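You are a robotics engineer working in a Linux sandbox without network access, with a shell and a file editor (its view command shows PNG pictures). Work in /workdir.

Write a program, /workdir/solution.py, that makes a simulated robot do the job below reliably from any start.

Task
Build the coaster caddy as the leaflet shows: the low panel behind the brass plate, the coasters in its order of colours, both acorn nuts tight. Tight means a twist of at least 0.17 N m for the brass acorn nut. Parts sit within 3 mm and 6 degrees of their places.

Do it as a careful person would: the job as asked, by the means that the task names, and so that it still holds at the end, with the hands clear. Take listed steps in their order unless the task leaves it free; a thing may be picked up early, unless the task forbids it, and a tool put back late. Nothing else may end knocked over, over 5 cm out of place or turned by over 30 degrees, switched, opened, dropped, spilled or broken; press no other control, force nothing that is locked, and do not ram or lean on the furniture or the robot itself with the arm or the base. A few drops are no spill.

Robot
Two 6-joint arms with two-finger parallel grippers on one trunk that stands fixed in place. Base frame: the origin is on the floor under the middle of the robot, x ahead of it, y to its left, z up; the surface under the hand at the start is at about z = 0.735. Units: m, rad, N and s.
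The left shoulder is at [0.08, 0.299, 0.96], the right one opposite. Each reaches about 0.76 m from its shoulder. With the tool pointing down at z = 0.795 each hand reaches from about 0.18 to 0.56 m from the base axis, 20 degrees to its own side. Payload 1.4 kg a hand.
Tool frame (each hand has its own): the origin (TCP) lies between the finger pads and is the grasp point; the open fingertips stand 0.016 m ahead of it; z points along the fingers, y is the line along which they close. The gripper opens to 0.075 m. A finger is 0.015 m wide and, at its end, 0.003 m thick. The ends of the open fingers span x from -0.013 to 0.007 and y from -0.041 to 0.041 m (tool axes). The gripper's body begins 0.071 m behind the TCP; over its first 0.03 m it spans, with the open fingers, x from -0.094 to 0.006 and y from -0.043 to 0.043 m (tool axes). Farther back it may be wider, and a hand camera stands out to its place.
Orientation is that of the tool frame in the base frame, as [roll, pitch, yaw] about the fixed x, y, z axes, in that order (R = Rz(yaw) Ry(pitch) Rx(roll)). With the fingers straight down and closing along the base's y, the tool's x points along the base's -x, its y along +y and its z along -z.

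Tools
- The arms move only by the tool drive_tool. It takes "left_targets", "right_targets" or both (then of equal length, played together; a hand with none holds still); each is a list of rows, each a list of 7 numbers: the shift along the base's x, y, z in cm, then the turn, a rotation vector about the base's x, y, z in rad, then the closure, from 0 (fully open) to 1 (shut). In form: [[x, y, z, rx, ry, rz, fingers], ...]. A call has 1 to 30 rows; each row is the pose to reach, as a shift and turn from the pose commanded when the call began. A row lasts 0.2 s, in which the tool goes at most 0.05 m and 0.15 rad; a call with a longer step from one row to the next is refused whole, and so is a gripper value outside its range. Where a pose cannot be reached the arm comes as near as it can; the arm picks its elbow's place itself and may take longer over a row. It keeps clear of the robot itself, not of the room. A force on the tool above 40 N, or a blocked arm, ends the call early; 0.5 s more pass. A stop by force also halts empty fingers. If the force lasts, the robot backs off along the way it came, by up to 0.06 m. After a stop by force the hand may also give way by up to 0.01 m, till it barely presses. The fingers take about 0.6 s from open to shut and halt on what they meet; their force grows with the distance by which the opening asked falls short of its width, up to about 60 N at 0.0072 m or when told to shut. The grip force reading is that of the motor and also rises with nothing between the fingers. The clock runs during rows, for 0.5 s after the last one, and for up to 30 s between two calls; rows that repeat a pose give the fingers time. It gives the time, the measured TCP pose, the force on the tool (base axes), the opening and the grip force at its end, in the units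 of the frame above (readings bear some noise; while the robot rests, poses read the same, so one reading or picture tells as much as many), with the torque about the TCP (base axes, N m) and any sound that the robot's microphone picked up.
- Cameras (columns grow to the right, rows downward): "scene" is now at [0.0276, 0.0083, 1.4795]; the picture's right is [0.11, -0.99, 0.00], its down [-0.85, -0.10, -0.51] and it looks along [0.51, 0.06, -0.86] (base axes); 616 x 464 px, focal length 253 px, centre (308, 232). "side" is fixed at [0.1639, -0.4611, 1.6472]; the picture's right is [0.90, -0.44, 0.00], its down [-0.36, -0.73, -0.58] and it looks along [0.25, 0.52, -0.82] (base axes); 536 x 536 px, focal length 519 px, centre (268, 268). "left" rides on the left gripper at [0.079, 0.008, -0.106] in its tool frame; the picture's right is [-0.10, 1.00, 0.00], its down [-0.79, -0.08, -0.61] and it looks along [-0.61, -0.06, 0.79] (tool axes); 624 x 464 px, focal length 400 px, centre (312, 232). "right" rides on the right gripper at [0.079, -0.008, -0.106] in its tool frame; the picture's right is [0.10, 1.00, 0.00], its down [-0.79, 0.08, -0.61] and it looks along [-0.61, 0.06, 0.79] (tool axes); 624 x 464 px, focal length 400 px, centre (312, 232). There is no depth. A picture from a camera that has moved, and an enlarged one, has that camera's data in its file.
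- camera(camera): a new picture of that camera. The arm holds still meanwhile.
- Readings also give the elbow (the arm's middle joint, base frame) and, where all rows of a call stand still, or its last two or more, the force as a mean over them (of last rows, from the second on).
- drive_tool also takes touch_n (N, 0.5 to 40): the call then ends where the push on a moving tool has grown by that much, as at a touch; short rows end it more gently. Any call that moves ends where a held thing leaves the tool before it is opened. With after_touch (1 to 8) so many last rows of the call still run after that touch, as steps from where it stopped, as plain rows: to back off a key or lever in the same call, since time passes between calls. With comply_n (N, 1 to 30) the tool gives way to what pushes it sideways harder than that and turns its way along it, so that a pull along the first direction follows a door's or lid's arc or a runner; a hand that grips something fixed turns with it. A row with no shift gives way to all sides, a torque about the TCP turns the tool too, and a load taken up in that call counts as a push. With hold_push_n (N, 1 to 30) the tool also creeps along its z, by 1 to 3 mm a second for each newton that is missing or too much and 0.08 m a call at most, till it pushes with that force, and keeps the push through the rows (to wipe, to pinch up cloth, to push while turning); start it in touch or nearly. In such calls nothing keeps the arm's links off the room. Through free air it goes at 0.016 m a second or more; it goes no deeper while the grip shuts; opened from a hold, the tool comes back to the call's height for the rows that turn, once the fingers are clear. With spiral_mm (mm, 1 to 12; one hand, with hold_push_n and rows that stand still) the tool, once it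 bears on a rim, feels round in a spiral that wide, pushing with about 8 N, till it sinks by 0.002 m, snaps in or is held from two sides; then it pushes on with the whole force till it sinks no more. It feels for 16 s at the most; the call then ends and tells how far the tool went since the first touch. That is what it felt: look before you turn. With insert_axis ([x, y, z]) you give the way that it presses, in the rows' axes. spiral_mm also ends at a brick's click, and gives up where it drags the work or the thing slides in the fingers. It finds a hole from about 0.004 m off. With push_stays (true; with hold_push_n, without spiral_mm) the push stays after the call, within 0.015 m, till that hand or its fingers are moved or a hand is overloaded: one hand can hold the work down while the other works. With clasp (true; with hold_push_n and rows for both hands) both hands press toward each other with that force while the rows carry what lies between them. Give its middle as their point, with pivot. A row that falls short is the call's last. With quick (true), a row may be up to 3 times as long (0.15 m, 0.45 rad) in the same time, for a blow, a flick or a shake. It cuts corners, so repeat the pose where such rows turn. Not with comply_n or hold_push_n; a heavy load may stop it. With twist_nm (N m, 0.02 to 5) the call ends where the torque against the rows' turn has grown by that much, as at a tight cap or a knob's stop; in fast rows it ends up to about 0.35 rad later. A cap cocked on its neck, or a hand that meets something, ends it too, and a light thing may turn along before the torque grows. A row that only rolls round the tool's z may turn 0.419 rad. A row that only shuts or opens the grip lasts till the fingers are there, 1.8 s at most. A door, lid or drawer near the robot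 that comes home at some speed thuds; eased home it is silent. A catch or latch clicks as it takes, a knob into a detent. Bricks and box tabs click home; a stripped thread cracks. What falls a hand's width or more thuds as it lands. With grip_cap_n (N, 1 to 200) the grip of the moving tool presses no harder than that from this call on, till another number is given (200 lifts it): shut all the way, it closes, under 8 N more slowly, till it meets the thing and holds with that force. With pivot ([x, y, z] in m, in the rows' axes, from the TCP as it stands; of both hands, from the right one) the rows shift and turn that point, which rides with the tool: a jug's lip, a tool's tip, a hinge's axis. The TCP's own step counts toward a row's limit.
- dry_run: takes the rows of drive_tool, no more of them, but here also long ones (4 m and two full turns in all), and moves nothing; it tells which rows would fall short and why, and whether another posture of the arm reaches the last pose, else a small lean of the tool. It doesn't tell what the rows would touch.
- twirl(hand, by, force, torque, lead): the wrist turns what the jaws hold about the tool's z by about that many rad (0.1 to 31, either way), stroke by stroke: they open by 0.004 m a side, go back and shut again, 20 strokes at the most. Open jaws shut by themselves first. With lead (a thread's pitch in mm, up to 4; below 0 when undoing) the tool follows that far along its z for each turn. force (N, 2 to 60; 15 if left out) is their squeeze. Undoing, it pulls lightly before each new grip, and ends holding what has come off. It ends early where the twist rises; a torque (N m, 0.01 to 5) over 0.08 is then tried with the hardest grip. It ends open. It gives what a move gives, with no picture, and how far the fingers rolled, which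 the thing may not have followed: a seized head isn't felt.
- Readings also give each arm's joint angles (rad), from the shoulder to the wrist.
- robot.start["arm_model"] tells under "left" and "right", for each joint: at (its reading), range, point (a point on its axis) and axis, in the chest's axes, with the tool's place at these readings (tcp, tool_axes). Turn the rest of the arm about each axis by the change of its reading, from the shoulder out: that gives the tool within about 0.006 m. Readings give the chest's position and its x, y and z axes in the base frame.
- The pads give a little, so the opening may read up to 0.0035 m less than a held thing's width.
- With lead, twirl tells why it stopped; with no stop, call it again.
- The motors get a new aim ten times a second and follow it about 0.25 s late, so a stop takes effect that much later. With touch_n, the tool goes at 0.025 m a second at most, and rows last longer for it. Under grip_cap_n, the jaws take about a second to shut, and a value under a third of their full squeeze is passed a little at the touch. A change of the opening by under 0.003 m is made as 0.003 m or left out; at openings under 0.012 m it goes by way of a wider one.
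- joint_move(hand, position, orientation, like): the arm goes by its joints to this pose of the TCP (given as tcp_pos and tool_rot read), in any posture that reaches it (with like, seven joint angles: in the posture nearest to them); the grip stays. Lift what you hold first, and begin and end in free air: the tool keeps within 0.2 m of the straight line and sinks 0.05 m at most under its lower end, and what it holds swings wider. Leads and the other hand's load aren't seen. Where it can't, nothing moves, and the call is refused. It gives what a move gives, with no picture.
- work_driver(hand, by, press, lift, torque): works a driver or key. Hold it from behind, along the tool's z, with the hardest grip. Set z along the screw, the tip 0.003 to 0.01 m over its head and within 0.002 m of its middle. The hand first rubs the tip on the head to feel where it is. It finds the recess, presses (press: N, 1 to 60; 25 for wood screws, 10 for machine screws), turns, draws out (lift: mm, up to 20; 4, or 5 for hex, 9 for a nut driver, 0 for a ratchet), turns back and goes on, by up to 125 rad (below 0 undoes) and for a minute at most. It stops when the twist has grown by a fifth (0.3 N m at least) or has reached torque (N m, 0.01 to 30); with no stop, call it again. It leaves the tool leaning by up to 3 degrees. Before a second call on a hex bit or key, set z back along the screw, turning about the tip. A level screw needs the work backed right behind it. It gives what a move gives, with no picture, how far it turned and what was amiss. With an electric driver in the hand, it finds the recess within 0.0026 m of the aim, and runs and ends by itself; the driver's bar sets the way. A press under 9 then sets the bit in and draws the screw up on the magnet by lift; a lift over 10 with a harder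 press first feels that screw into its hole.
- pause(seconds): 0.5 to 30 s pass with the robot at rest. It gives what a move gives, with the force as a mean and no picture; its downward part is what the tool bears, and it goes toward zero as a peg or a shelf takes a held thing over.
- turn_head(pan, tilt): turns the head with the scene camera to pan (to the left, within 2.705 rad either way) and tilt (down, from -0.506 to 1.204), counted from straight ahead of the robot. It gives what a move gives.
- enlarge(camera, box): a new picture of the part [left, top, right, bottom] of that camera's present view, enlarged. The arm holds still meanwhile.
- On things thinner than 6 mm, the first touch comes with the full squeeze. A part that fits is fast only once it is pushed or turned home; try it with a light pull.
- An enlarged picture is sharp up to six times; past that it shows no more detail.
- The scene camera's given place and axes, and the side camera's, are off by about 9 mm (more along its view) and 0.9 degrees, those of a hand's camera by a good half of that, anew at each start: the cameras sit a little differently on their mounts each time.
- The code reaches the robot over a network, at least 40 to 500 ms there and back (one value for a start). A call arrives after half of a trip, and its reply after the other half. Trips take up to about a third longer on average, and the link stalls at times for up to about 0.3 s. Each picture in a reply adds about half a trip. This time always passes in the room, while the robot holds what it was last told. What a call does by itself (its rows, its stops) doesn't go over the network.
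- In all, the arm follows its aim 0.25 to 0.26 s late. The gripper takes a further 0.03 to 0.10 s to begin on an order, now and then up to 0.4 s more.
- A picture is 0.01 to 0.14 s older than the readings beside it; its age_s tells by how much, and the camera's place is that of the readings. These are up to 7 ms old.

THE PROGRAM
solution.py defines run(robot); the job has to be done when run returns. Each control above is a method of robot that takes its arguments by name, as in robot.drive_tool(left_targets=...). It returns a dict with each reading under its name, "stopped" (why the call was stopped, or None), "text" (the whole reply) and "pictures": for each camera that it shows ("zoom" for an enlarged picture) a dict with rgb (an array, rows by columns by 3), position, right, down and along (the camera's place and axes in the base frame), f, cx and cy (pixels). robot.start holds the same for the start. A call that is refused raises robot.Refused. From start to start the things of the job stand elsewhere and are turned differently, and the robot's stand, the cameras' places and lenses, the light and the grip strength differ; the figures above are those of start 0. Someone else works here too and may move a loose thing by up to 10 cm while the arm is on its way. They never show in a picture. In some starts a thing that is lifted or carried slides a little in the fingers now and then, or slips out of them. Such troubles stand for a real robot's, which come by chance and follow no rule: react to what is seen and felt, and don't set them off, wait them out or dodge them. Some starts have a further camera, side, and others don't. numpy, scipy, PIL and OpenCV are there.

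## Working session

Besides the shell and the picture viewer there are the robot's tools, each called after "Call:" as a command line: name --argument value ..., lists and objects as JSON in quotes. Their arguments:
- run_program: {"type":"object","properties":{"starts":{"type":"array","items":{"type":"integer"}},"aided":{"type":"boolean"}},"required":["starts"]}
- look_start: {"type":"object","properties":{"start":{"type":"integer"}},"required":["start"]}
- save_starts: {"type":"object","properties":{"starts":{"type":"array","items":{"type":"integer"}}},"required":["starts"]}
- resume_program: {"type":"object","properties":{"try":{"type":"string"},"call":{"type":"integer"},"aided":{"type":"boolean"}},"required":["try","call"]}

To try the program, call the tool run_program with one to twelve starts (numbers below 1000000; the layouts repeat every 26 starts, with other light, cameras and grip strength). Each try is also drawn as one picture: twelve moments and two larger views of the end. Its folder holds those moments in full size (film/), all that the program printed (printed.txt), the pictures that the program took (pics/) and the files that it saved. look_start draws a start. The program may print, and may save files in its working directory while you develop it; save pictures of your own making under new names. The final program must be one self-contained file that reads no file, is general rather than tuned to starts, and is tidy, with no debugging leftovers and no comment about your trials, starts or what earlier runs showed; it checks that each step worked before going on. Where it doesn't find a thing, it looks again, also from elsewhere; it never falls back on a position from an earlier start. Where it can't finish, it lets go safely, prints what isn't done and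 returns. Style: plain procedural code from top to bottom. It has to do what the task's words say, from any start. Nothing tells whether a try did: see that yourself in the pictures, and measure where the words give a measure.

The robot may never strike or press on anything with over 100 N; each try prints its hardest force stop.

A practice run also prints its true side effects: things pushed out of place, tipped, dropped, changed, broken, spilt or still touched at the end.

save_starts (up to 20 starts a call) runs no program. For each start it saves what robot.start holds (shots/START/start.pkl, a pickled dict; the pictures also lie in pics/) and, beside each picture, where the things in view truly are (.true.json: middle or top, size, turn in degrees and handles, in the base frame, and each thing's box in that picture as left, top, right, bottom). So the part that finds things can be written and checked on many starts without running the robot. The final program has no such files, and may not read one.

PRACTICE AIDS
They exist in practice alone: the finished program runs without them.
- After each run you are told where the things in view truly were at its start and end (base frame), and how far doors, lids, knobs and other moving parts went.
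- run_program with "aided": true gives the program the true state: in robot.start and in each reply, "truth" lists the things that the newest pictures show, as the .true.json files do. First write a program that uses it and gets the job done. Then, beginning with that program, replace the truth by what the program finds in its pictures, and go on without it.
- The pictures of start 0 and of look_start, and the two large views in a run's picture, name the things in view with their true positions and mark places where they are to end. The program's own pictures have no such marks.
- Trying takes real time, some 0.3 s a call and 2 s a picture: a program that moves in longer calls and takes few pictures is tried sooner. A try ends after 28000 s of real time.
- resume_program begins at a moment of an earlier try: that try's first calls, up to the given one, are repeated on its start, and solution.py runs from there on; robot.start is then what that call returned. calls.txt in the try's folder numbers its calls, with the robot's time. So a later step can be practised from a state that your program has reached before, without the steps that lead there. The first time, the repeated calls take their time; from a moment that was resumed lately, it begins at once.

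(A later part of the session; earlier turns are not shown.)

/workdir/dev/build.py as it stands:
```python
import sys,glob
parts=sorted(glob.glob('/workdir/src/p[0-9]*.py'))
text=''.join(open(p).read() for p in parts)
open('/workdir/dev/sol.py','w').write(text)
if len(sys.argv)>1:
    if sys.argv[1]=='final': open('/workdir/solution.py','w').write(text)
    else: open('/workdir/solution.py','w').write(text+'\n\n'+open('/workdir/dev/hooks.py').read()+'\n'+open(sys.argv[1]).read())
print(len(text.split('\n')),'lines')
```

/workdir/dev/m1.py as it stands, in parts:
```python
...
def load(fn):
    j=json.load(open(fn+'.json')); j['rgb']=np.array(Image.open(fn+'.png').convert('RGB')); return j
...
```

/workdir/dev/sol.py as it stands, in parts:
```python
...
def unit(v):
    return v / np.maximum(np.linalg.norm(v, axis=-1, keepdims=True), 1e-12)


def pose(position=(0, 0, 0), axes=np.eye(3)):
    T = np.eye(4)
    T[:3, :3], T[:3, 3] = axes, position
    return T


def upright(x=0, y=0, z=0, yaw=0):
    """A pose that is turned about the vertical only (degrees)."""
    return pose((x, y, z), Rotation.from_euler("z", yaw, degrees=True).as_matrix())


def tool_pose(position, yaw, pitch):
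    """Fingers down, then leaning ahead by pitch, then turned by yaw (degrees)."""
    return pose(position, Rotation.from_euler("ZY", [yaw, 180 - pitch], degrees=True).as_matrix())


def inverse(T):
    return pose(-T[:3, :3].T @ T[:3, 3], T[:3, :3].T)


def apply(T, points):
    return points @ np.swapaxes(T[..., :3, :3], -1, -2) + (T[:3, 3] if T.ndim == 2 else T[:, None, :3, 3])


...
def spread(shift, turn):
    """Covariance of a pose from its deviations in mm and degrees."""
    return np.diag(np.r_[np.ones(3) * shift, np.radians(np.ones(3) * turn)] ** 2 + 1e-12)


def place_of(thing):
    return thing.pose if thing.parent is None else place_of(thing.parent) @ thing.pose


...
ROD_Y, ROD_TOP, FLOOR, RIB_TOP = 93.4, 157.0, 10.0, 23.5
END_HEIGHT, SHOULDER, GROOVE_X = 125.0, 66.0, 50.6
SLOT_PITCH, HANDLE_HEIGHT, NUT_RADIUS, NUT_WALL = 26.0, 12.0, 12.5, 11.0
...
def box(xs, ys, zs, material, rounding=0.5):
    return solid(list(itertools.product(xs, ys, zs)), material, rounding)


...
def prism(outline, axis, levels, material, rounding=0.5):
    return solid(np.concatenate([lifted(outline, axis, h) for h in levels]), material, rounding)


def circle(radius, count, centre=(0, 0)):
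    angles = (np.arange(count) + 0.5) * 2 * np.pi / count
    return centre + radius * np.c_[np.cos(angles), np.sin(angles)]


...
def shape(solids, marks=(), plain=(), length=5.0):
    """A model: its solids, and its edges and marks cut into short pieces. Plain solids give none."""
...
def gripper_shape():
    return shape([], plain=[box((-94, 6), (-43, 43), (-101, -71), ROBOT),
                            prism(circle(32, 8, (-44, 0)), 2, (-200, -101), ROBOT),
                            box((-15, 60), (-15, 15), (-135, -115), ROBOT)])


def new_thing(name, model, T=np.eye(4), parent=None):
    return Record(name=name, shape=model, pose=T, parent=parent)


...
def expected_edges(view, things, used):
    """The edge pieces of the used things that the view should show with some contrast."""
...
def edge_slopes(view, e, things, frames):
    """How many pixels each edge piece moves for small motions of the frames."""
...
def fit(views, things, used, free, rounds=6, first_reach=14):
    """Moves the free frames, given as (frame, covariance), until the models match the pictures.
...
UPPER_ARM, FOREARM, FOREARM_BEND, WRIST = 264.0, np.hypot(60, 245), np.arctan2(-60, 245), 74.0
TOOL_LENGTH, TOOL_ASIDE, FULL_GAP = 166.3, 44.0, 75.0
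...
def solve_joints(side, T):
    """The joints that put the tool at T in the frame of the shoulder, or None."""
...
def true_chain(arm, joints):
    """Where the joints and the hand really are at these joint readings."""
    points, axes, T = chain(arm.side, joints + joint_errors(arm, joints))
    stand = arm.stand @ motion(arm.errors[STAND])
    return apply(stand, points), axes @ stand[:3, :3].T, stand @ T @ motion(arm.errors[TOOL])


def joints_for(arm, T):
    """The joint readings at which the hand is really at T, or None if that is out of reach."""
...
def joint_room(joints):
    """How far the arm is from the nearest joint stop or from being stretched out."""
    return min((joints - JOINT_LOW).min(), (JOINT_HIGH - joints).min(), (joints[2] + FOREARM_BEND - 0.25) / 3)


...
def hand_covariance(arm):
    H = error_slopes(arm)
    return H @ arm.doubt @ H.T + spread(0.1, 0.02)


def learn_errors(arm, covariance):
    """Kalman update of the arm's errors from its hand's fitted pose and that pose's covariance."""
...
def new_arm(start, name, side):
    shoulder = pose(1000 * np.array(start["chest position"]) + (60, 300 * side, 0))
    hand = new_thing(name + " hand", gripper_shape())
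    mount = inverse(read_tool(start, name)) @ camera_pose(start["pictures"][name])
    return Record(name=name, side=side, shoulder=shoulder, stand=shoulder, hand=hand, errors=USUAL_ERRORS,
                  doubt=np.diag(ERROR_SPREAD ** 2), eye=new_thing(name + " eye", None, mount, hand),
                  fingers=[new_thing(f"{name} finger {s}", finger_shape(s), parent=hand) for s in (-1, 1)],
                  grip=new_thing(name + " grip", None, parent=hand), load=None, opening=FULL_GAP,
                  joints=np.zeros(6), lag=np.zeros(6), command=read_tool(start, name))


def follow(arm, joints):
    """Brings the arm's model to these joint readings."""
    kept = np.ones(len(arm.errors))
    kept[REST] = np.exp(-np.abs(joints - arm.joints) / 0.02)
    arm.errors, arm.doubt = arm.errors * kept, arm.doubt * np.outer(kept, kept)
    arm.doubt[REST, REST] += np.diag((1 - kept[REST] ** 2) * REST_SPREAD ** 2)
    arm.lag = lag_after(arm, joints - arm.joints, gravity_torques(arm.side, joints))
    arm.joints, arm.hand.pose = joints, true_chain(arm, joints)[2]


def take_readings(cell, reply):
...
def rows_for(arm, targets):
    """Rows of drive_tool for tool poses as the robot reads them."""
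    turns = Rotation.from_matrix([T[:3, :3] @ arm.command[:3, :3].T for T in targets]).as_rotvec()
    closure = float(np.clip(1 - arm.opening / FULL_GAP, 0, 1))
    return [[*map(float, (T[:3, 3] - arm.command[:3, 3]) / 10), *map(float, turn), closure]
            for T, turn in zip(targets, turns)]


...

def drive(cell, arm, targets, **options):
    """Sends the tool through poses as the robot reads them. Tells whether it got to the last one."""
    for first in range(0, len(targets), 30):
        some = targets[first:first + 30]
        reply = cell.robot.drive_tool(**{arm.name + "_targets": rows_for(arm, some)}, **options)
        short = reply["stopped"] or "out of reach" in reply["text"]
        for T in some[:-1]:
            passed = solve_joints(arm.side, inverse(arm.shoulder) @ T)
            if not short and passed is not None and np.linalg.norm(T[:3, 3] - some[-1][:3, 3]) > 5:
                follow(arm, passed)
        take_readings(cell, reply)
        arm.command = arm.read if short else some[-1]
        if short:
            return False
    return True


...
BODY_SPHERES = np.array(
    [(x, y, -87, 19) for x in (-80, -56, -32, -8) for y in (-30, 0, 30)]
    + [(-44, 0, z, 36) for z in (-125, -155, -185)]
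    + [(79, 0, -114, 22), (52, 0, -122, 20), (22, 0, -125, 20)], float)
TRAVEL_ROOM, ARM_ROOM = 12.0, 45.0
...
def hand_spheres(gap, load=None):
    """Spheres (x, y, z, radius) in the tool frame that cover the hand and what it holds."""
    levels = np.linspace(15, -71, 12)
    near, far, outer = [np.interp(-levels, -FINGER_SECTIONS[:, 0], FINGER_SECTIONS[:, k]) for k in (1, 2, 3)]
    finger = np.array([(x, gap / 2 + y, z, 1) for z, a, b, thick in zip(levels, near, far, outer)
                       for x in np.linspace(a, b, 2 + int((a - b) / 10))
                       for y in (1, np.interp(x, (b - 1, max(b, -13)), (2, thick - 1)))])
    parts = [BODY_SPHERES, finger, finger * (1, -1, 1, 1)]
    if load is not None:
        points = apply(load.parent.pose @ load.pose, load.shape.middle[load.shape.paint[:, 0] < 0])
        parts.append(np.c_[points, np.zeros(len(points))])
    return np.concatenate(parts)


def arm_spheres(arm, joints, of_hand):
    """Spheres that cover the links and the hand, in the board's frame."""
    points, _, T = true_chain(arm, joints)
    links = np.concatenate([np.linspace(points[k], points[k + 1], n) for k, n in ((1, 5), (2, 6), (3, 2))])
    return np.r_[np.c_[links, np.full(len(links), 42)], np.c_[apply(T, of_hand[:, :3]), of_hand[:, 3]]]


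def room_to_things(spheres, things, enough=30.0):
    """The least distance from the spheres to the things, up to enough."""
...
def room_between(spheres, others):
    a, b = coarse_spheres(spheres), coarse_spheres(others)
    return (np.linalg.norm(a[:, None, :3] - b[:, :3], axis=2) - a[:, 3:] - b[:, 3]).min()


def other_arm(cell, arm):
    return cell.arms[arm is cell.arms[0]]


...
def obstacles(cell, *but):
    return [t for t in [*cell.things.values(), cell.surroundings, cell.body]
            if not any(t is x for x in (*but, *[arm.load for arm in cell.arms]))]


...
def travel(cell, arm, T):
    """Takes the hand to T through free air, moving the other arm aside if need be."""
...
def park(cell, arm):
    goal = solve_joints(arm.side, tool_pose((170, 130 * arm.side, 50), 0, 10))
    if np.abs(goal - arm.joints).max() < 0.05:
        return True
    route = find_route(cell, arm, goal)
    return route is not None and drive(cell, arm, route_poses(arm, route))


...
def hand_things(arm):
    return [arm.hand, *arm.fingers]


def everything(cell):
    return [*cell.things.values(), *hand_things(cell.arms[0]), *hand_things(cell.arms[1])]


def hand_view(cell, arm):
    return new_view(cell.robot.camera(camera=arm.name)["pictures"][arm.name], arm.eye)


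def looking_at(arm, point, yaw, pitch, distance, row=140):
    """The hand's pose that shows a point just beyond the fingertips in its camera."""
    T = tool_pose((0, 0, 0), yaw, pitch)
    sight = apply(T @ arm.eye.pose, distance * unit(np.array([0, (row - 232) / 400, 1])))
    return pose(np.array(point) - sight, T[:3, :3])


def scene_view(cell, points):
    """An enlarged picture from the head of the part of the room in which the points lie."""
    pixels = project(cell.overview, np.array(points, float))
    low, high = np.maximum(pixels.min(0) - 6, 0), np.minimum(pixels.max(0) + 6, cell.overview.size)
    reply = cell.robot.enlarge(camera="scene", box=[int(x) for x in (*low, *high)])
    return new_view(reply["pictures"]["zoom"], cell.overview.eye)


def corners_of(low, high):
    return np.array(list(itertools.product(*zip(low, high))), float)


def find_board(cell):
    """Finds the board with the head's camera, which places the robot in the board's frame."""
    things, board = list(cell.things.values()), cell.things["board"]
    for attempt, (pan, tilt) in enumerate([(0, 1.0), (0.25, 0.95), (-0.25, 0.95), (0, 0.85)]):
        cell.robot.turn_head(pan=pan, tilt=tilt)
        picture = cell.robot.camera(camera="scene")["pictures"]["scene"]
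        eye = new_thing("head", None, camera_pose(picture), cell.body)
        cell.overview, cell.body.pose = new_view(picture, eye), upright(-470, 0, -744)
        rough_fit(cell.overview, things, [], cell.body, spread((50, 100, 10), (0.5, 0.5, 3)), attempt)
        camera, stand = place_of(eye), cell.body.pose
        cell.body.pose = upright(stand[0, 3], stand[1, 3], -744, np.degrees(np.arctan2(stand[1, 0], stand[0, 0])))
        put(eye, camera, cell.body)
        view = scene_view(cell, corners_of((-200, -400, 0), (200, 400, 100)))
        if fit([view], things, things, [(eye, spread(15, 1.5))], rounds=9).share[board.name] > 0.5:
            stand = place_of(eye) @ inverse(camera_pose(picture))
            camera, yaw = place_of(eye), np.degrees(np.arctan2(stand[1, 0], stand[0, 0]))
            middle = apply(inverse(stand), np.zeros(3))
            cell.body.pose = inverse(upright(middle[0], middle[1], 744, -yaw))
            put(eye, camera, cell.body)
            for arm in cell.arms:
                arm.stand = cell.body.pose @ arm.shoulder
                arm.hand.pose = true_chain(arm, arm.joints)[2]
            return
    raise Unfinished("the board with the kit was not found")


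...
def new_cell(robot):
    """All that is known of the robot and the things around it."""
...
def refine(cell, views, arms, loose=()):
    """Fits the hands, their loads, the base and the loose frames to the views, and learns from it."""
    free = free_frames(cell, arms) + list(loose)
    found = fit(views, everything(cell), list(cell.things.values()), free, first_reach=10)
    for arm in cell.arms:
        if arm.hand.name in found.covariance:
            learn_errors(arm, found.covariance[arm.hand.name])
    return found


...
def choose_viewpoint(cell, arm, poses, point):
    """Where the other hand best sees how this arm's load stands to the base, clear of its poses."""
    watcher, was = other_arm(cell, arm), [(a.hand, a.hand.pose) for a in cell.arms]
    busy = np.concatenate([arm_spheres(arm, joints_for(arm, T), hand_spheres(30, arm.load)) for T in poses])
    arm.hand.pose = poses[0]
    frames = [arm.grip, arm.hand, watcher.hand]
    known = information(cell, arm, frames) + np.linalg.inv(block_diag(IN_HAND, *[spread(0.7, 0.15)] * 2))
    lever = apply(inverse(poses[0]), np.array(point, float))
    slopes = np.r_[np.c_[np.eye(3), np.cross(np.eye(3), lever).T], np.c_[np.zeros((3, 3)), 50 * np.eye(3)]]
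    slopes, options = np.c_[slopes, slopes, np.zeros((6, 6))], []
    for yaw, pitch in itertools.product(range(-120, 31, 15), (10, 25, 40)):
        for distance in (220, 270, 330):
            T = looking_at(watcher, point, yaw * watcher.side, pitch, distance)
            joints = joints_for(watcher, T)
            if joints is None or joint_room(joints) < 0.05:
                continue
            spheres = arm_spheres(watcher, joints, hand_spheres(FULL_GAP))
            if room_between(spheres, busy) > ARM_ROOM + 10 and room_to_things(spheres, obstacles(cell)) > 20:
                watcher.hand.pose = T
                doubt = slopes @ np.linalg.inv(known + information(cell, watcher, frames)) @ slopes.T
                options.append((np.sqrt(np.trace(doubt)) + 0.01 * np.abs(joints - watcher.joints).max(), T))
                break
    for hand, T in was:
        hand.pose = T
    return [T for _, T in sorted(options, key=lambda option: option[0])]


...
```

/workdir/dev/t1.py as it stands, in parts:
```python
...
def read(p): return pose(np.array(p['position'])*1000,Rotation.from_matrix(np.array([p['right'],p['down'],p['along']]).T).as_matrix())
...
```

View /tmp/m.png

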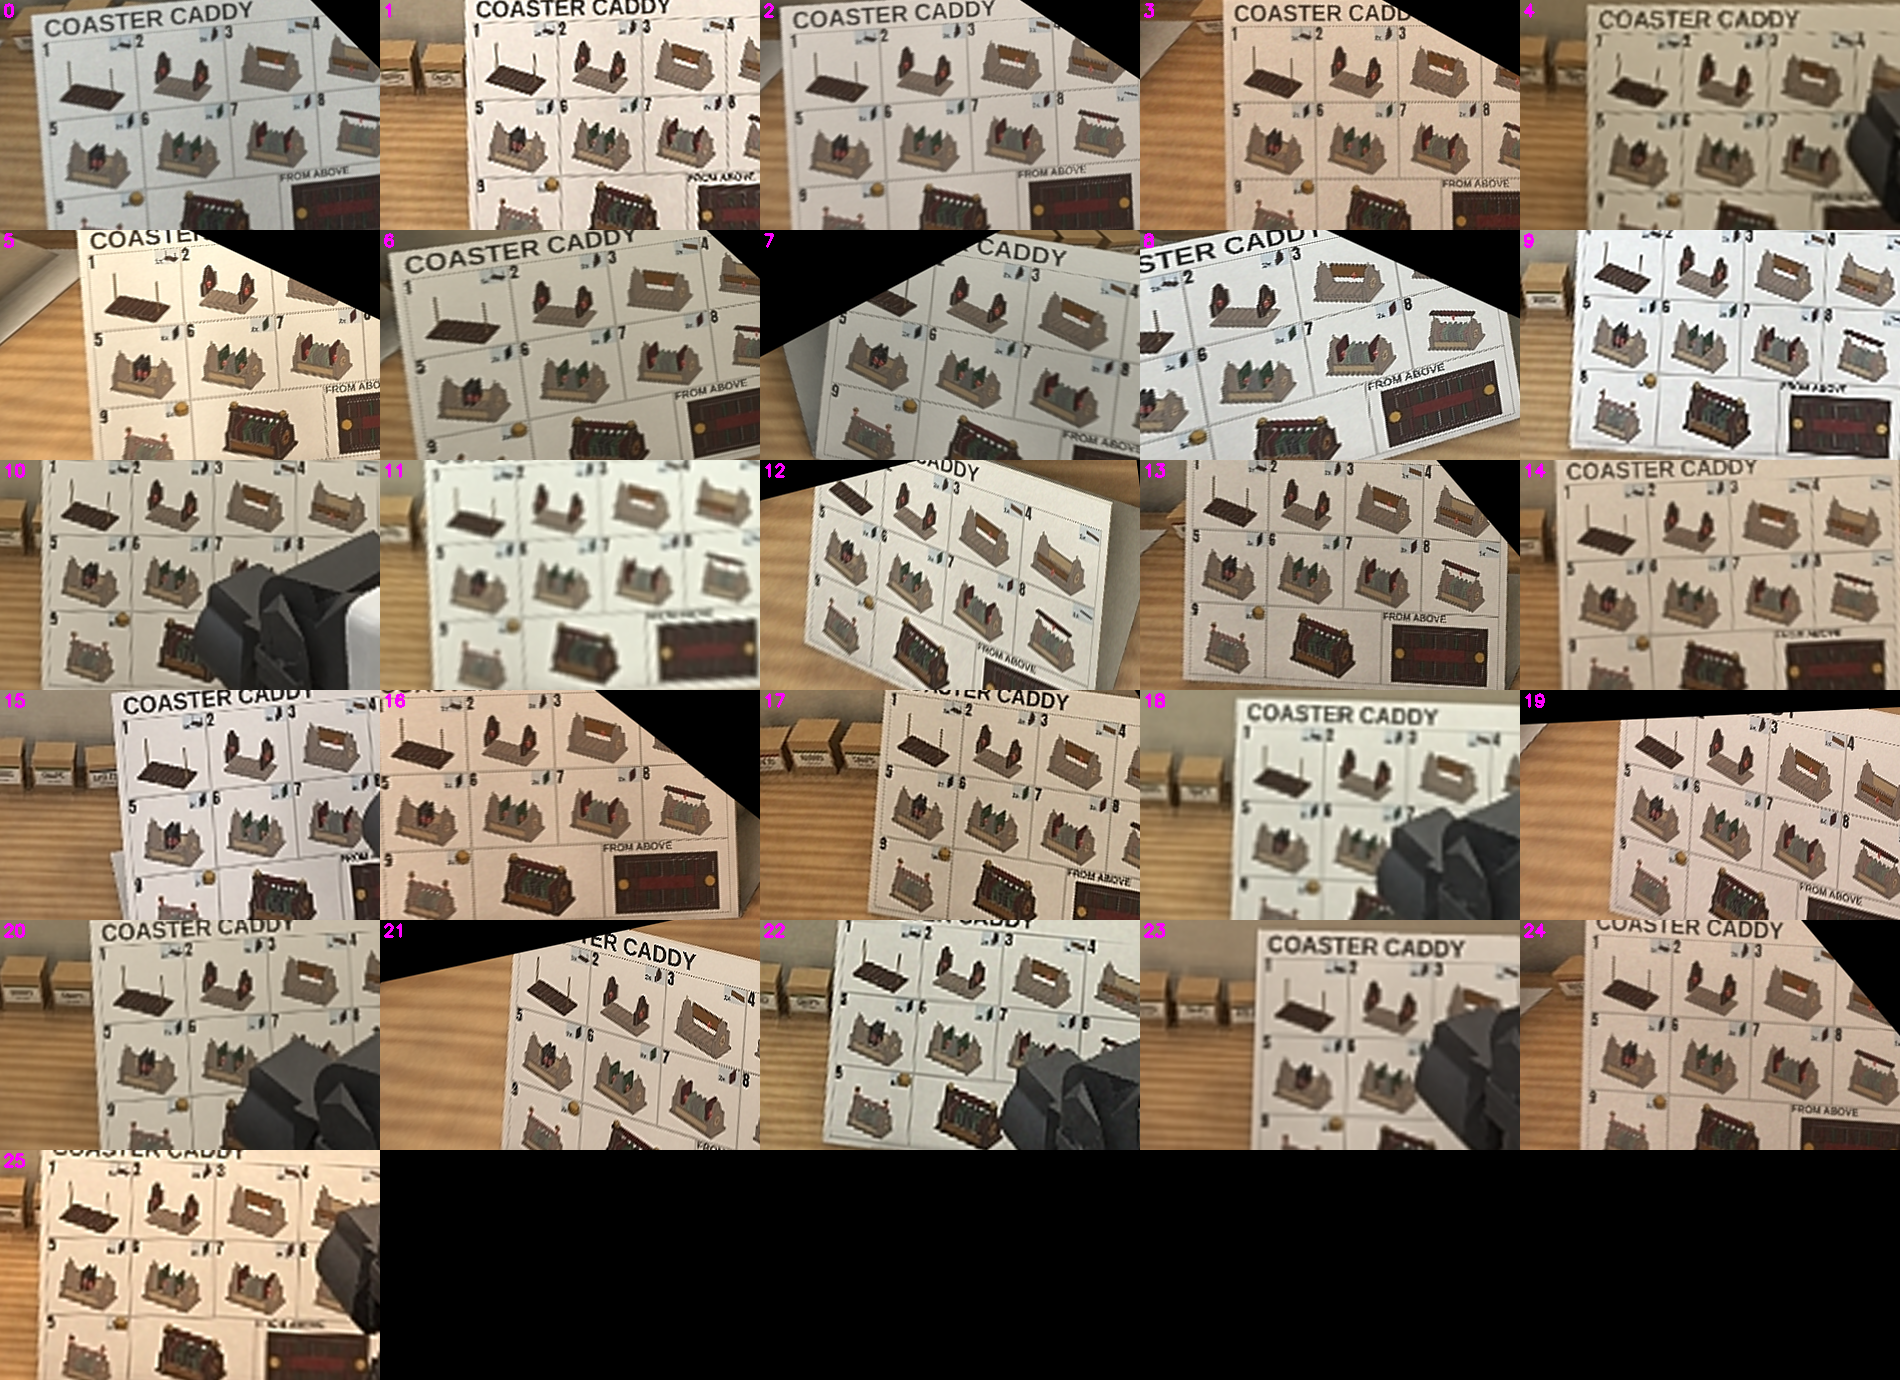

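```bash
cd /workdir; python3 - <<'E'
import re
def sub(fn,a,b,cnt=1):
    s=open(fn).read()
    assert a in s,(fn,a)
    open(fn,'w').write(s.replace(a,b,cnt))
p1,p3,p4='src/p1_shapes.py','src/p3_arms.py','src/p4_moves.py'
sub(p1,'''                            box((-15, 60), (-15, 15), (-135, -115), ROBOT)])
''','''                            box((-15, 60), (-8, 8), (-140, -120), ROBOT)])


def link_shape(length):
    return shape([], plain=[prism(circle(45, 8), 2, (-35, length + 35), ROBOT)])
''')
sub(p3,'''                  grip=new_thing(name + " grip", None, parent=hand), load=None, opening=FULL_GAP,
''','''                  links=[new_thing(f"{name} link {k}", link_shape(length))
                         for k, length in enumerate((UPPER_ARM, FOREARM, WRIST))]
                  + [new_thing(name + " camera", shape([], plain=[box((68, 98), (-22, 22), (-135, -100), ROBOT)]),
                               parent=hand)],
                  grip=new_thing(name + " grip", None, parent=hand), load=None, opening=FULL_GAP,
''')
sub(p3,'''    arm.joints, arm.hand.pose = joints, true_chain(arm, joints)[2]
''','''    points, axes, arm.hand.pose = true_chain(arm, joints)
    arm.joints = joints
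    for link, a, b, axis in zip(arm.links, points[1:4], points[2:5], axes[1:4]):
        link.pose = pose(a, np.c_[axis, np.cross(unit(b - a), axis), unit(b - a)])
''')
s=open(p3).read()
i=s.index('def drive(')
s=s[:i]+'''def drive(cell, arm, targets, touching=False, **options):
    """Sends the tool through poses as the robot reads them. Tells whether it got to the last one.

    The next move counts from where the tool came to rest, which makes up for sag and friction.
    After a move that ends touching something, it counts from where the tool was sent.
    """
    for first in range(0, len(targets), 30):
        some = targets[first:first + 30]
        reply = cell.robot.drive_tool(**{arm.name + "_targets": rows_for(arm, some)}, **options)
        short = reply["stopped"] or "out of reach" in reply["text"]
        for T in some[:-1]:
            passed = solve_joints(arm.side, inverse(arm.shoulder) @ T)
            if not short and passed is not None and np.linalg.norm(T[:3, 3] - some[-1][:3, 3]) > 5:
                follow(arm, passed)
        take_readings(cell, reply)
        arm.command = arm.read if short or not touching and first + 30 >= len(targets) else some[-1]
        if short:
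            return False
    return True
'''
open(p3,'w').write(s)
sub(p4,'''    [(x, y, -87, 19) for x in (-80, -56, -32, -8) for y in (-30, 0, 30)]
    + [(-44, 0, z, 36) for z in (-125, -155, -185)]
    + [(79, 0, -114, 22), (52, 0, -122, 20), (22, 0, -125, 20)], float)''','''    [(x, y, -87, 19) for x in (-80, -56, -32, -8) for y in (-33, -11, 11, 33)]
    + [(-44, 0, z, 36) for z in (-125, -155, -185)]
    + [(83, 0, -116, 21), (55, 0, -125, 12), (35, 0, -128, 12), (12, 0, -132, 14)], float)''')
sub(p4,'''                       for y in (1, np.interp(x, (b - 1, max(b, -13)), (2, thick - 1)))])''',
'''                       for y in (1, np.interp(x, (b - 1, max(b, -13)), (2 if z > -40 else thick / 2, thick - 1)))])''')
sub(p4,'''def everything(cell):
    return [*cell.things.values(), *hand_things(cell.arms[0]), *hand_things(cell.arms[1])]
''','''def everything(cell):
    return [*cell.things.values(), *[t for arm in cell.arms for t in hand_things(arm) + arm.links]]
''')
sub(p4,'''    low, high = np.maximum(pixels.min(0) - 6, 0), np.minimum(pixels.max(0) + 6, cell.overview.size)
''','''    half = cell.overview.size * np.clip(((np.ptp(pixels, axis=0) + 12) / cell.overview.size).max(), 1 / 6, 1) / 2
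    middle = np.clip((pixels.min(0) + pixels.max(0)) / 2, half, cell.overview.size - half)
    low, high = middle - half, middle + half
''')
sub(p4,'''                arm.stand = cell.body.pose @ arm.shoulder
                arm.hand.pose = true_chain(arm, arm.joints)[2]
''','''                arm.stand = cell.body.pose @ arm.shoulder
                follow(arm, arm.joints)
''')
E
cat > src/p5_looking.py <<'E'


# ---------------------------------------------------------------- measuring with all cameras

ON_MAT = spread((2, 2, 0.2), (0.7, 0.7, 2))
IN_PLACE = spread((0.6, 0.6, 0.3), (0.4, 0.4, 0.6))
LET_GO = spread((1.5, 1.5, 2), (2, 1.5, 1.5))
IN_HAND = spread((2, 0.3, 2), (0.4, 2, 0.4))
BASE_DRIFT = spread((0.7, 0.7, 0.01), (0.01, 0.01, 0.4))
HEAD_DRIFT = spread(0.1, 0.02)
WELL_SEEN = 0.55


def raised(T, height):
    return pose((0, 0, height)) @ T


def extent(thing, T=None):
    """The corners of the box around a thing, where it is or at T."""
    return apply(place_of(thing) if T is None else T, corners_of(thing.shape.low, thing.shape.high))


def refine(cell, views, loose=()):
    """Fits the hands, their loads, the base and the loose frames to the views, and learns from it."""
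    arms = [arm for arm in cell.arms if arm.load or any(view.eye is arm.eye for view in views)]
    free = [(cell.things["base"], BASE_DRIFT), (cell.overview.eye, HEAD_DRIFT), *loose]
    free += [(arm.hand, hand_covariance(arm)) for arm in arms] + [(arm.grip, IN_HAND) for arm in arms if arm.load]
    found = fit(views, everything(cell), list(cell.things.values()), free, first_reach=10)
    for arm in arms:
        learn_errors(arm, found.covariance[arm.hand.name])
    return found


def pictures(cell, arms, points):
    """A view from each of these hands, and one of the points from the head."""
    return [hand_view(cell, arm) for arm in arms] + [scene_view(cell, points)]


def is_seen(found, thing):
    return found.count[thing.name] >= 8 and found.share[thing.name] > WELL_SEEN


def information(cell, eye, frames):
    """How much a picture from a hand's camera would tell about the frames."""
    view = Record(f=400.0, eye=eye, centre=np.array([311.5, 231.5]), size=np.array([624, 464]))
    things = everything(cell)
    e = expected_edges(view, things, [t for t in cell.things.values() if t.name != "board"])
    J = edge_slopes(view, e, things, frames) * np.minimum(e.contrast, 0.6)[:, None]
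    return J.T @ J / (1 + len(J) / 400)


def viewpoints(cell, arm, poses, point):
    """Where the other hand best sees how this arm's load stands to the base, clear of its poses."""
    watcher, was = other_arm(cell, arm), [(a.hand, a.hand.pose) for a in cell.arms]
    busy = np.concatenate([arm_spheres(arm, joints, hand_spheres(30, arm.load))
                           for joints in [arm.joints, *[joints_for(arm, T) for T in poses]] if joints is not None])
    arm.hand.pose = poses[0]
    frames = [arm.grip, arm.hand, watcher.hand]
    known = information(cell, arm.eye, frames) + np.linalg.inv(block_diag(IN_HAND, *[spread(0.7, 0.15)] * 2))
    lever = apply(inverse(poses[0]), np.array(point, float))
    slopes = np.r_[np.c_[np.eye(3), np.cross(np.eye(3), lever).T], np.c_[np.zeros((3, 3)), 50 * np.eye(3)]]
    slopes, options = np.c_[slopes, slopes, np.zeros((6, 6))], []
    for yaw, pitch in itertools.product(range(-120, 31, 15), (10, 25, 40)):
        for distance in (220, 270, 330, 400):
            T = looking_at(watcher, point, yaw * watcher.side, pitch, distance)
            joints = joints_for(watcher, T)
            if joints is None or joint_room(joints) < 0.05:
                continue
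            spheres = arm_spheres(watcher, joints, hand_spheres(FULL_GAP))
            if room_between(spheres, busy) > ARM_ROOM + 10 and room_to_things(spheres, obstacles(cell)) > 20:
                watcher.hand.pose = T
                doubt = slopes @ np.linalg.inv(known + information(cell, watcher.eye, frames)) @ slopes.T
                options.append((np.sqrt(np.trace(doubt)) + 0.02 * np.abs(joints - watcher.joints).max(), T))
                break
    for hand, T in was:
        hand.pose = T
    return [T for _, T in sorted(options, key=lambda option: option[0])]


def watch(cell, arm, poses, point):
    """Brings the other hand to where it sees the point. Returns the hands that look on."""
    watcher = other_arm(cell, arm)
    watcher.opening = FULL_GAP
    if any(travel(cell, watcher, T) for T in viewpoints(cell, arm, poses, point)[:4]):
        return [arm, watcher]
    park(cell, watcher)
    return [arm]
E
git -C /workdir status >/dev/null 2>&1 || (cd /workdir; mkdir -p old; cp src/p5_handling.py old/); rm src/p5_handling.py
cat > src/p6_planning.py <<'E'


# ---------------------------------------------------------------- how parts are held

def slab_grips(across, spots, pitches):
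    """Ways to hold a part by its faces: (hand in the part's frame, cost) for spots (along, up, cost)."""
    return [(tool_pose((along * (across == "y"), along * (across == "x"), up), yaw + 90 * (across == "x"), pitch),
             cost + (pitch / 50) ** 2 * 0.3)
            for along, up, cost in spots for yaw in (0, 180) for pitch in pitches]


def handling(name):
    """How a kind of part is handled.

    width: between the fingers; mouth: how high over its seat it meets the opening that takes it;
    entry: from where it comes to that; drops: how high over its seat it may be let go.
    """
    if name.endswith("end"):
        spots = [(0, 105, 0), (-12, 96, 0.3), (12, 96, 0.3), (-24, 80, 1), (24, 80, 1)]
        return Record(width=16, grips=slab_grips("y", spots, range(0, 56, 5)), mouth=ROD_TOP - FLOOR,
                      entry=(0, 0, 18), drops=[0], turns=[0])
    if name.endswith("panel"):
        tall = name.startswith("tall")
        spots = [(y, 58 if tall else 33, (y / 40) ** 2) for y in range(-45, 46, 15)]
        return Record(width=6, grips=slab_grips("x", spots, range(-55, 56, 5)), mouth=SHOULDER,
                      entry=(-28, 0, 95) if tall else (-10, 0, 25), drops=[0, 6, 12, 18, 24], turns=[0, 180])
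    if name.endswith("coaster"):
        spots = [(x, 81, (x / 35) ** 2) for x in range(-30, 31, 10)]
        return Record(width=6, grips=slab_grips("y", spots, range(0, 56, 5)), mouth=RIB_TOP - FLOOR,
                      entry=(0, 0, 92), drops=[0], turns=[0, 180])
    spots = [(y, 14, (y / 35) ** 2) for y in range(-45, 46, 15)]
    return Record(width=26, grips=slab_grips("x", spots, range(-55, 56, 5)),
                  mouth=ROD_TOP - FLOOR - END_HEIGHT, entry=(0, 0, 18), drops=[0], turns=[0, 180])


def opening_for(way):
    return way.width + 9


def hover_height(thing, grip):
    """How far over its grip the hand is clear of a thing."""
    return thing.shape.high[2] - grip[2, 3] + 30


def plan_move(cell, thing, start, goals, way, bound=np.inf):
    """The best way for one hand to take a thing from start to one of the goals, or None."""
    things, plans, best = obstacles(cell, thing), [], None
    of_hand = hand_spheres(opening_for(way))
    for arm, (grip, cost) in itertools.product(cell.arms, way.grips):
        taking = joints_for(arm, start @ grip)
        over = None if taking is None else joints_for(arm, raised(start @ grip, hover_height(thing, grip) + 10))
        for goal in goals if over is not None else ():
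            mouth = raised(goal @ grip, way.mouth + 5)
            entering = joints_for(arm, pose(way.entry) @ mouth)
            meeting = None if entering is None else joints_for(arm, mouth)
            if meeting is not None:
                reach = min(joint_room(j) for j in (taking, over, entering, meeting))
                plans.append(Record(arm=arm, grip=grip, goal=goal, way=way, taking=taking,
                                    cost=cost + 0.08 / reach + 0.1 * np.abs(over - entering).max()))
    for plan in sorted(plans, key=lambda p: p.cost):
        if plan.cost > bound:
            break
        arm, base_cost = plan.arm, plan.cost
        room = min(room_to_things(arm_spheres(arm, plan.taking, of_hand), things, 8),
                   room_to_things(arm_spheres(arm, plan.taking, BODY_SPHERES), [new_thing("", thing.shape, start)], 8))
        for drop in way.drops if room > 2 else ():
            giving = joints_for(arm, raised(plan.goal @ plan.grip, drop))
            least = 0 if giving is None else min(room, room_to_things(arm_spheres(arm, giving, of_hand), things, 8))
            if least > 2 and base_cost + 8 / least - 1 + drop / 12 < bound:
                plan.cost, plan.room, plan.drop = base_cost + 8 / least - 1 + drop / 12, least, drop
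                best, bound = plan, plan.cost
    return best


def plan_part(cell, thing, seat):
    """The next move of a part: to its seat, or else to a free spot from which that can be reached."""
    way, start = handling(thing.name), place_of(thing)
    goals = [seat @ upright(yaw=turn) for turn in way.turns]
    direct = plan_move(cell, thing, start, goals, way)
    best, bound = direct, 12 if direct is None else direct.cost - 4
    resting = Record(**{**vars(way), "mouth": 0, "entry": (0, 0, 40), "drops": [0]})
    for y, yaw in itertools.product((20, -10, 50), (0, 90, -90)) if bound > 0 else ():
        spot = upright(-108, y, 0, yaw)
        outline = apply(spot, thing.shape.middle)
        if room_to_things(np.c_[outline + (0, 0, 15), np.zeros(len(outline))], obstacles(cell, thing)) < 12:
            continue
        second = plan_move(cell, thing, spot, goals, way, bound)
        first = second and plan_move(cell, thing, start, [spot], resting, bound - second.cost)
        if first:
            best, bound = first, first.cost + second.cost
    return best


def assembly():
    """The parts in the leaflet's order, each with its seat on the base."""
    seats = {"right end": upright(0, -ROD_Y, FLOOR), "left end": upright(0, ROD_Y, FLOOR, 180),
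             "tall panel": upright(GROOVE_X, 0, FLOOR), "low panel": upright(-GROOVE_X, 0, FLOOR)}
    for k, colour in enumerate(("black", "green", "burgundy")):
        for which, side in (("first", -1), ("second", 1)):
            seats[f"{which} {colour} coaster"] = upright(0, side * (k + 0.5) * SLOT_PITCH, FLOOR)
    seats["handle"] = upright(0, 0, FLOOR + END_HEIGHT)
    return seats
E
cat > dev/t4.py <<'E'
import pickle,time,sys
from sol import *
np.set_printoptions(precision=2,suppress=True,linewidth=200)
st=pickle.load(open('/workdir/shots/2/start.pkl','rb'))
def desc(p):
    if not p: return 'NONE'
    g=p.grip;z=g[:3,2];y=g[:3,1]
    yaw=np.degrees(np.arctan2(-y[0],y[1]));pit=np.degrees(np.arctan2(z@[np.cos(np.radians(yaw)),np.sin(np.radians(yaw)),0],-z[2]))
    return f"{p.arm.name[0]} at {g[:3,3].round()} yaw {yaw:.0f} pitch {pit:.0f} goal {p.goal[:3,3].round()} {np.degrees(np.arctan2(p.goal[1,0],p.goal[0,0])):.0f} cost {p.cost:.2f} room {p.room:.1f} drop {p.drop}"
if __name__=='__main__':
  for bx,by in[(450,57),(500,7),(500,-43),(500,-93),(500,-143)][::int(sys.argv[1])]:
    cell=new_cell(Record(start=st));cell.body.pose=upright(-bx,-by,-744)
    for a in cell.arms: a.stand=cell.body.pose@a.shoulder
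    K=cell.things;print('board',bx,by)
    for n,g in assembly().items():
        for k in range(2):
            t=time.time();p=plan_part(cell,K[n],g);print('  ',n,desc(p),'%.1fs'%(time.time()-t))
            if p is None or p.way.mouth: break
            K[n].pose=p.goal
        K[n].pose=g
E
cd dev; python3 build.py; python3 t4.py 2
```

```text
1177 lines
board 450 57
   right end r at [  0.   0. 105.] yaw -0 pitch 45 goal [  0. -93.  10.] 0 cost 0.59 room 8.0 drop 0 0.3s
   left end r at [  0.   0. 105.] yaw -0 pitch 25 goal [-108.  -10.    0.] 90 cost 0.44 room 8.0 drop 0 2.8s
   left end l at [  0.   0. 105.] yaw 180 pitch 30 goal [ 0. 93. 10.] 180 cost 0.57 room 7.6 drop 0 0.3s
   tall panel l at [ 0.  0. 58.] yaw -90 pitch 35 goal [51.  0. 10.] 0 cost 0.74 room 8.0 drop 0 1.0s
   low panel l at [ 0.  0. 33.] yaw -90 pitch 10 goal [-51.   0.  10.] 0 cost 1.48 room 4.9 drop 6 3.3s
   first black coaster l at [10.  0. 81.] yaw -0 pitch 25 goal [  0. -13.  10.] 0 cost 0.56 room 8.0 drop 0 0.4s
   second black coaster l at [ 0.  0. 81.] yaw -0 pitch 15 goal [ 0. 13. 10.] 0 cost 0.79 room 6.4 drop 0 0.6s
   first green coaster l at [ 0.  0. 81.] yaw -0 pitch 35 goal [  0. -39.  10.] 0 cost 0.48 room 8.0 drop 0 0.3s
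   second green coaster l at [ 0.  0. 81.] yaw -0 pitch 15 goal [ 0. 39. 10.] 0 cost 0.72 room 6.4 drop 0 0.5s
   first burgundy coaster l at [-30.   0.  81.] yaw -0 pitch 45 goal [  0. -65.  10.] 0 cost 2.40 room 3.8 drop 0 0.5s
   second burgundy coaster l at [-30.   0.  81.] yaw -0 pitch 30 goal [ 0. 65. 10.] 0 cost 1.67 room 5.1 drop 0 0.7s
   handle l at [ 0.  0. 14.] yaw -90 pitch 35 goal [  0.   0. 135.] 0 cost 0.50 room 8.0 drop 0 0.9s
board 500 -43
   right end r at [  0.   0. 105.] yaw -0 pitch 40 goal [  0. -93.  10.] 0 cost 0.53 room 8.0 drop 0 0.2s
   left end r at [  0.   0. 105.] yaw -0 pitch 30 goal [-108.   20.    0.] 90 cost 0.46 room 8.0 drop 0 2.9s
   left end l at [  0.   0. 105.] yaw 180 pitch 50 goal [ 0. 93. 10.] 180 cost 0.80 room 7.3 drop 0 0.3s
   tall panel l at [ 0.  0. 58.] yaw -90 pitch 20 goal [-108.   50.    0.] 0 cost 0.34 room 8.0 drop 0 3.9s
   tall panel r at [ 0. 15. 58.] yaw 90 pitch 55 goal [51.  0. 10.] 0 cost 1.47 room 6.4 drop 0 0.8s
   low panel r at [ 0.  0. 33.] yaw 90 pitch 45 goal [-51.   0.  10.] 0 cost 1.43 room 6.9 drop 6 1.7s
   first black coaster l at [-20.   0.  81.] yaw -0 pitch 50 goal [  0. -13.  10.] 0 cost 1.03 room 7.9 drop 0 0.3s
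   second black coaster l at [ 0.  0. 81.] yaw -0 pitch 40 goal [ 0. 13. 10.] 0 cost 1.74 room 4.0 drop 0 0.4s
   first green coaster l at [ 0.  0. 81.] yaw -0 pitch 50 goal [  0. -39.  10.] 0 cost 1.28 room 5.9 drop 0 0.2s
   second green coaster l at [ 0.  0. 81.] yaw -0 pitch 40 goal [ 0. 39. 10.] 0 cost 1.60 room 4.1 drop 0 0.4s
   first burgundy coaster l at [-30.   0.  81.] yaw -0 pitch 55 goal [  0. -65.  10.] 0 cost 2.84 room 3.6 drop 0 0.2s
   second burgundy coaster l at [-30.   0.  81.] yaw -0 pitch 30 goal [ 0. 65. 10.] 0 cost 1.75 room 5.4 drop 0 0.5s
   handle r at [ 0.  0. 14.] yaw 90 pitch 50 goal [  0.   0. 135.] 0 cost 0.73 room 8.0 drop 0 0.9s
board 500 -143
   right end r at [  0.   0. 105.] yaw -0 pitch 35 goal [  0. -93.  10.] 0 cost 0.48 room 7.9 drop 0 0.2s
   left end r at [  0.   0. 105.] yaw -0 pitch 30 goal [-108.   50.    0.] 90 cost 0.44 room 8.0 drop 0 2.6s
   left end l at [  0.   0. 105.] yaw 180 pitch 55 goal [ 0. 93. 10.] 180 cost 1.10 room 7.2 drop 0 0.2s
   tall panel r at [ 0. 30. 58.] yaw 90 pitch 40 goal [51.  0. 10.] 0 cost 4.47 room 5.7 drop 18 2.2s
   low panel r at [ 0.  0. 33.] yaw 90 pitch 45 goal [-51.   0.  10.] 0 cost 1.21 room 6.8 drop 6 1.5s
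   first black coaster r at [-20.   0.  81.] yaw -0 pitch 55 goal [  0. -13.  10.] 0 cost 0.97 room 8.0 drop 0 0.3s
   second black coaster r at [-30.   0.  81.] yaw -0 pitch 55 goal [ 0. 13. 10.] 0 cost 2.28 room 5.0 drop 0 0.2s
   first green coaster r at [-10.   0.  81.] yaw -0 pitch 40 goal [  0. -39.  10.] 0 cost 1.00 room 7.3 drop 0 0.3s
   second green coaster l at [-20.   0.  81.] yaw -0 pitch 55 goal [ 0. 39. 10.] 0 cost 2.17 room 4.1 drop 0 0.3s
   first burgundy coaster r at [-30.   0.  81.] yaw -0 pitch 55 goal [  0. -65.  10.] 0 cost 2.35 room 4.3 drop 0 0.3s
   second burgundy coaster l at [-20.   0.  81.] yaw -0 pitch 55 goal [ 0. 65. 10.] 0 cost 2.04 room 4.1 drop 0 0.3s
   handle r at [ 0.  0. 14.] yaw -90 pitch -30 goal [  0.   0. 135.] 0 cost 0.52 room 7.8 drop 0 1.0s
```

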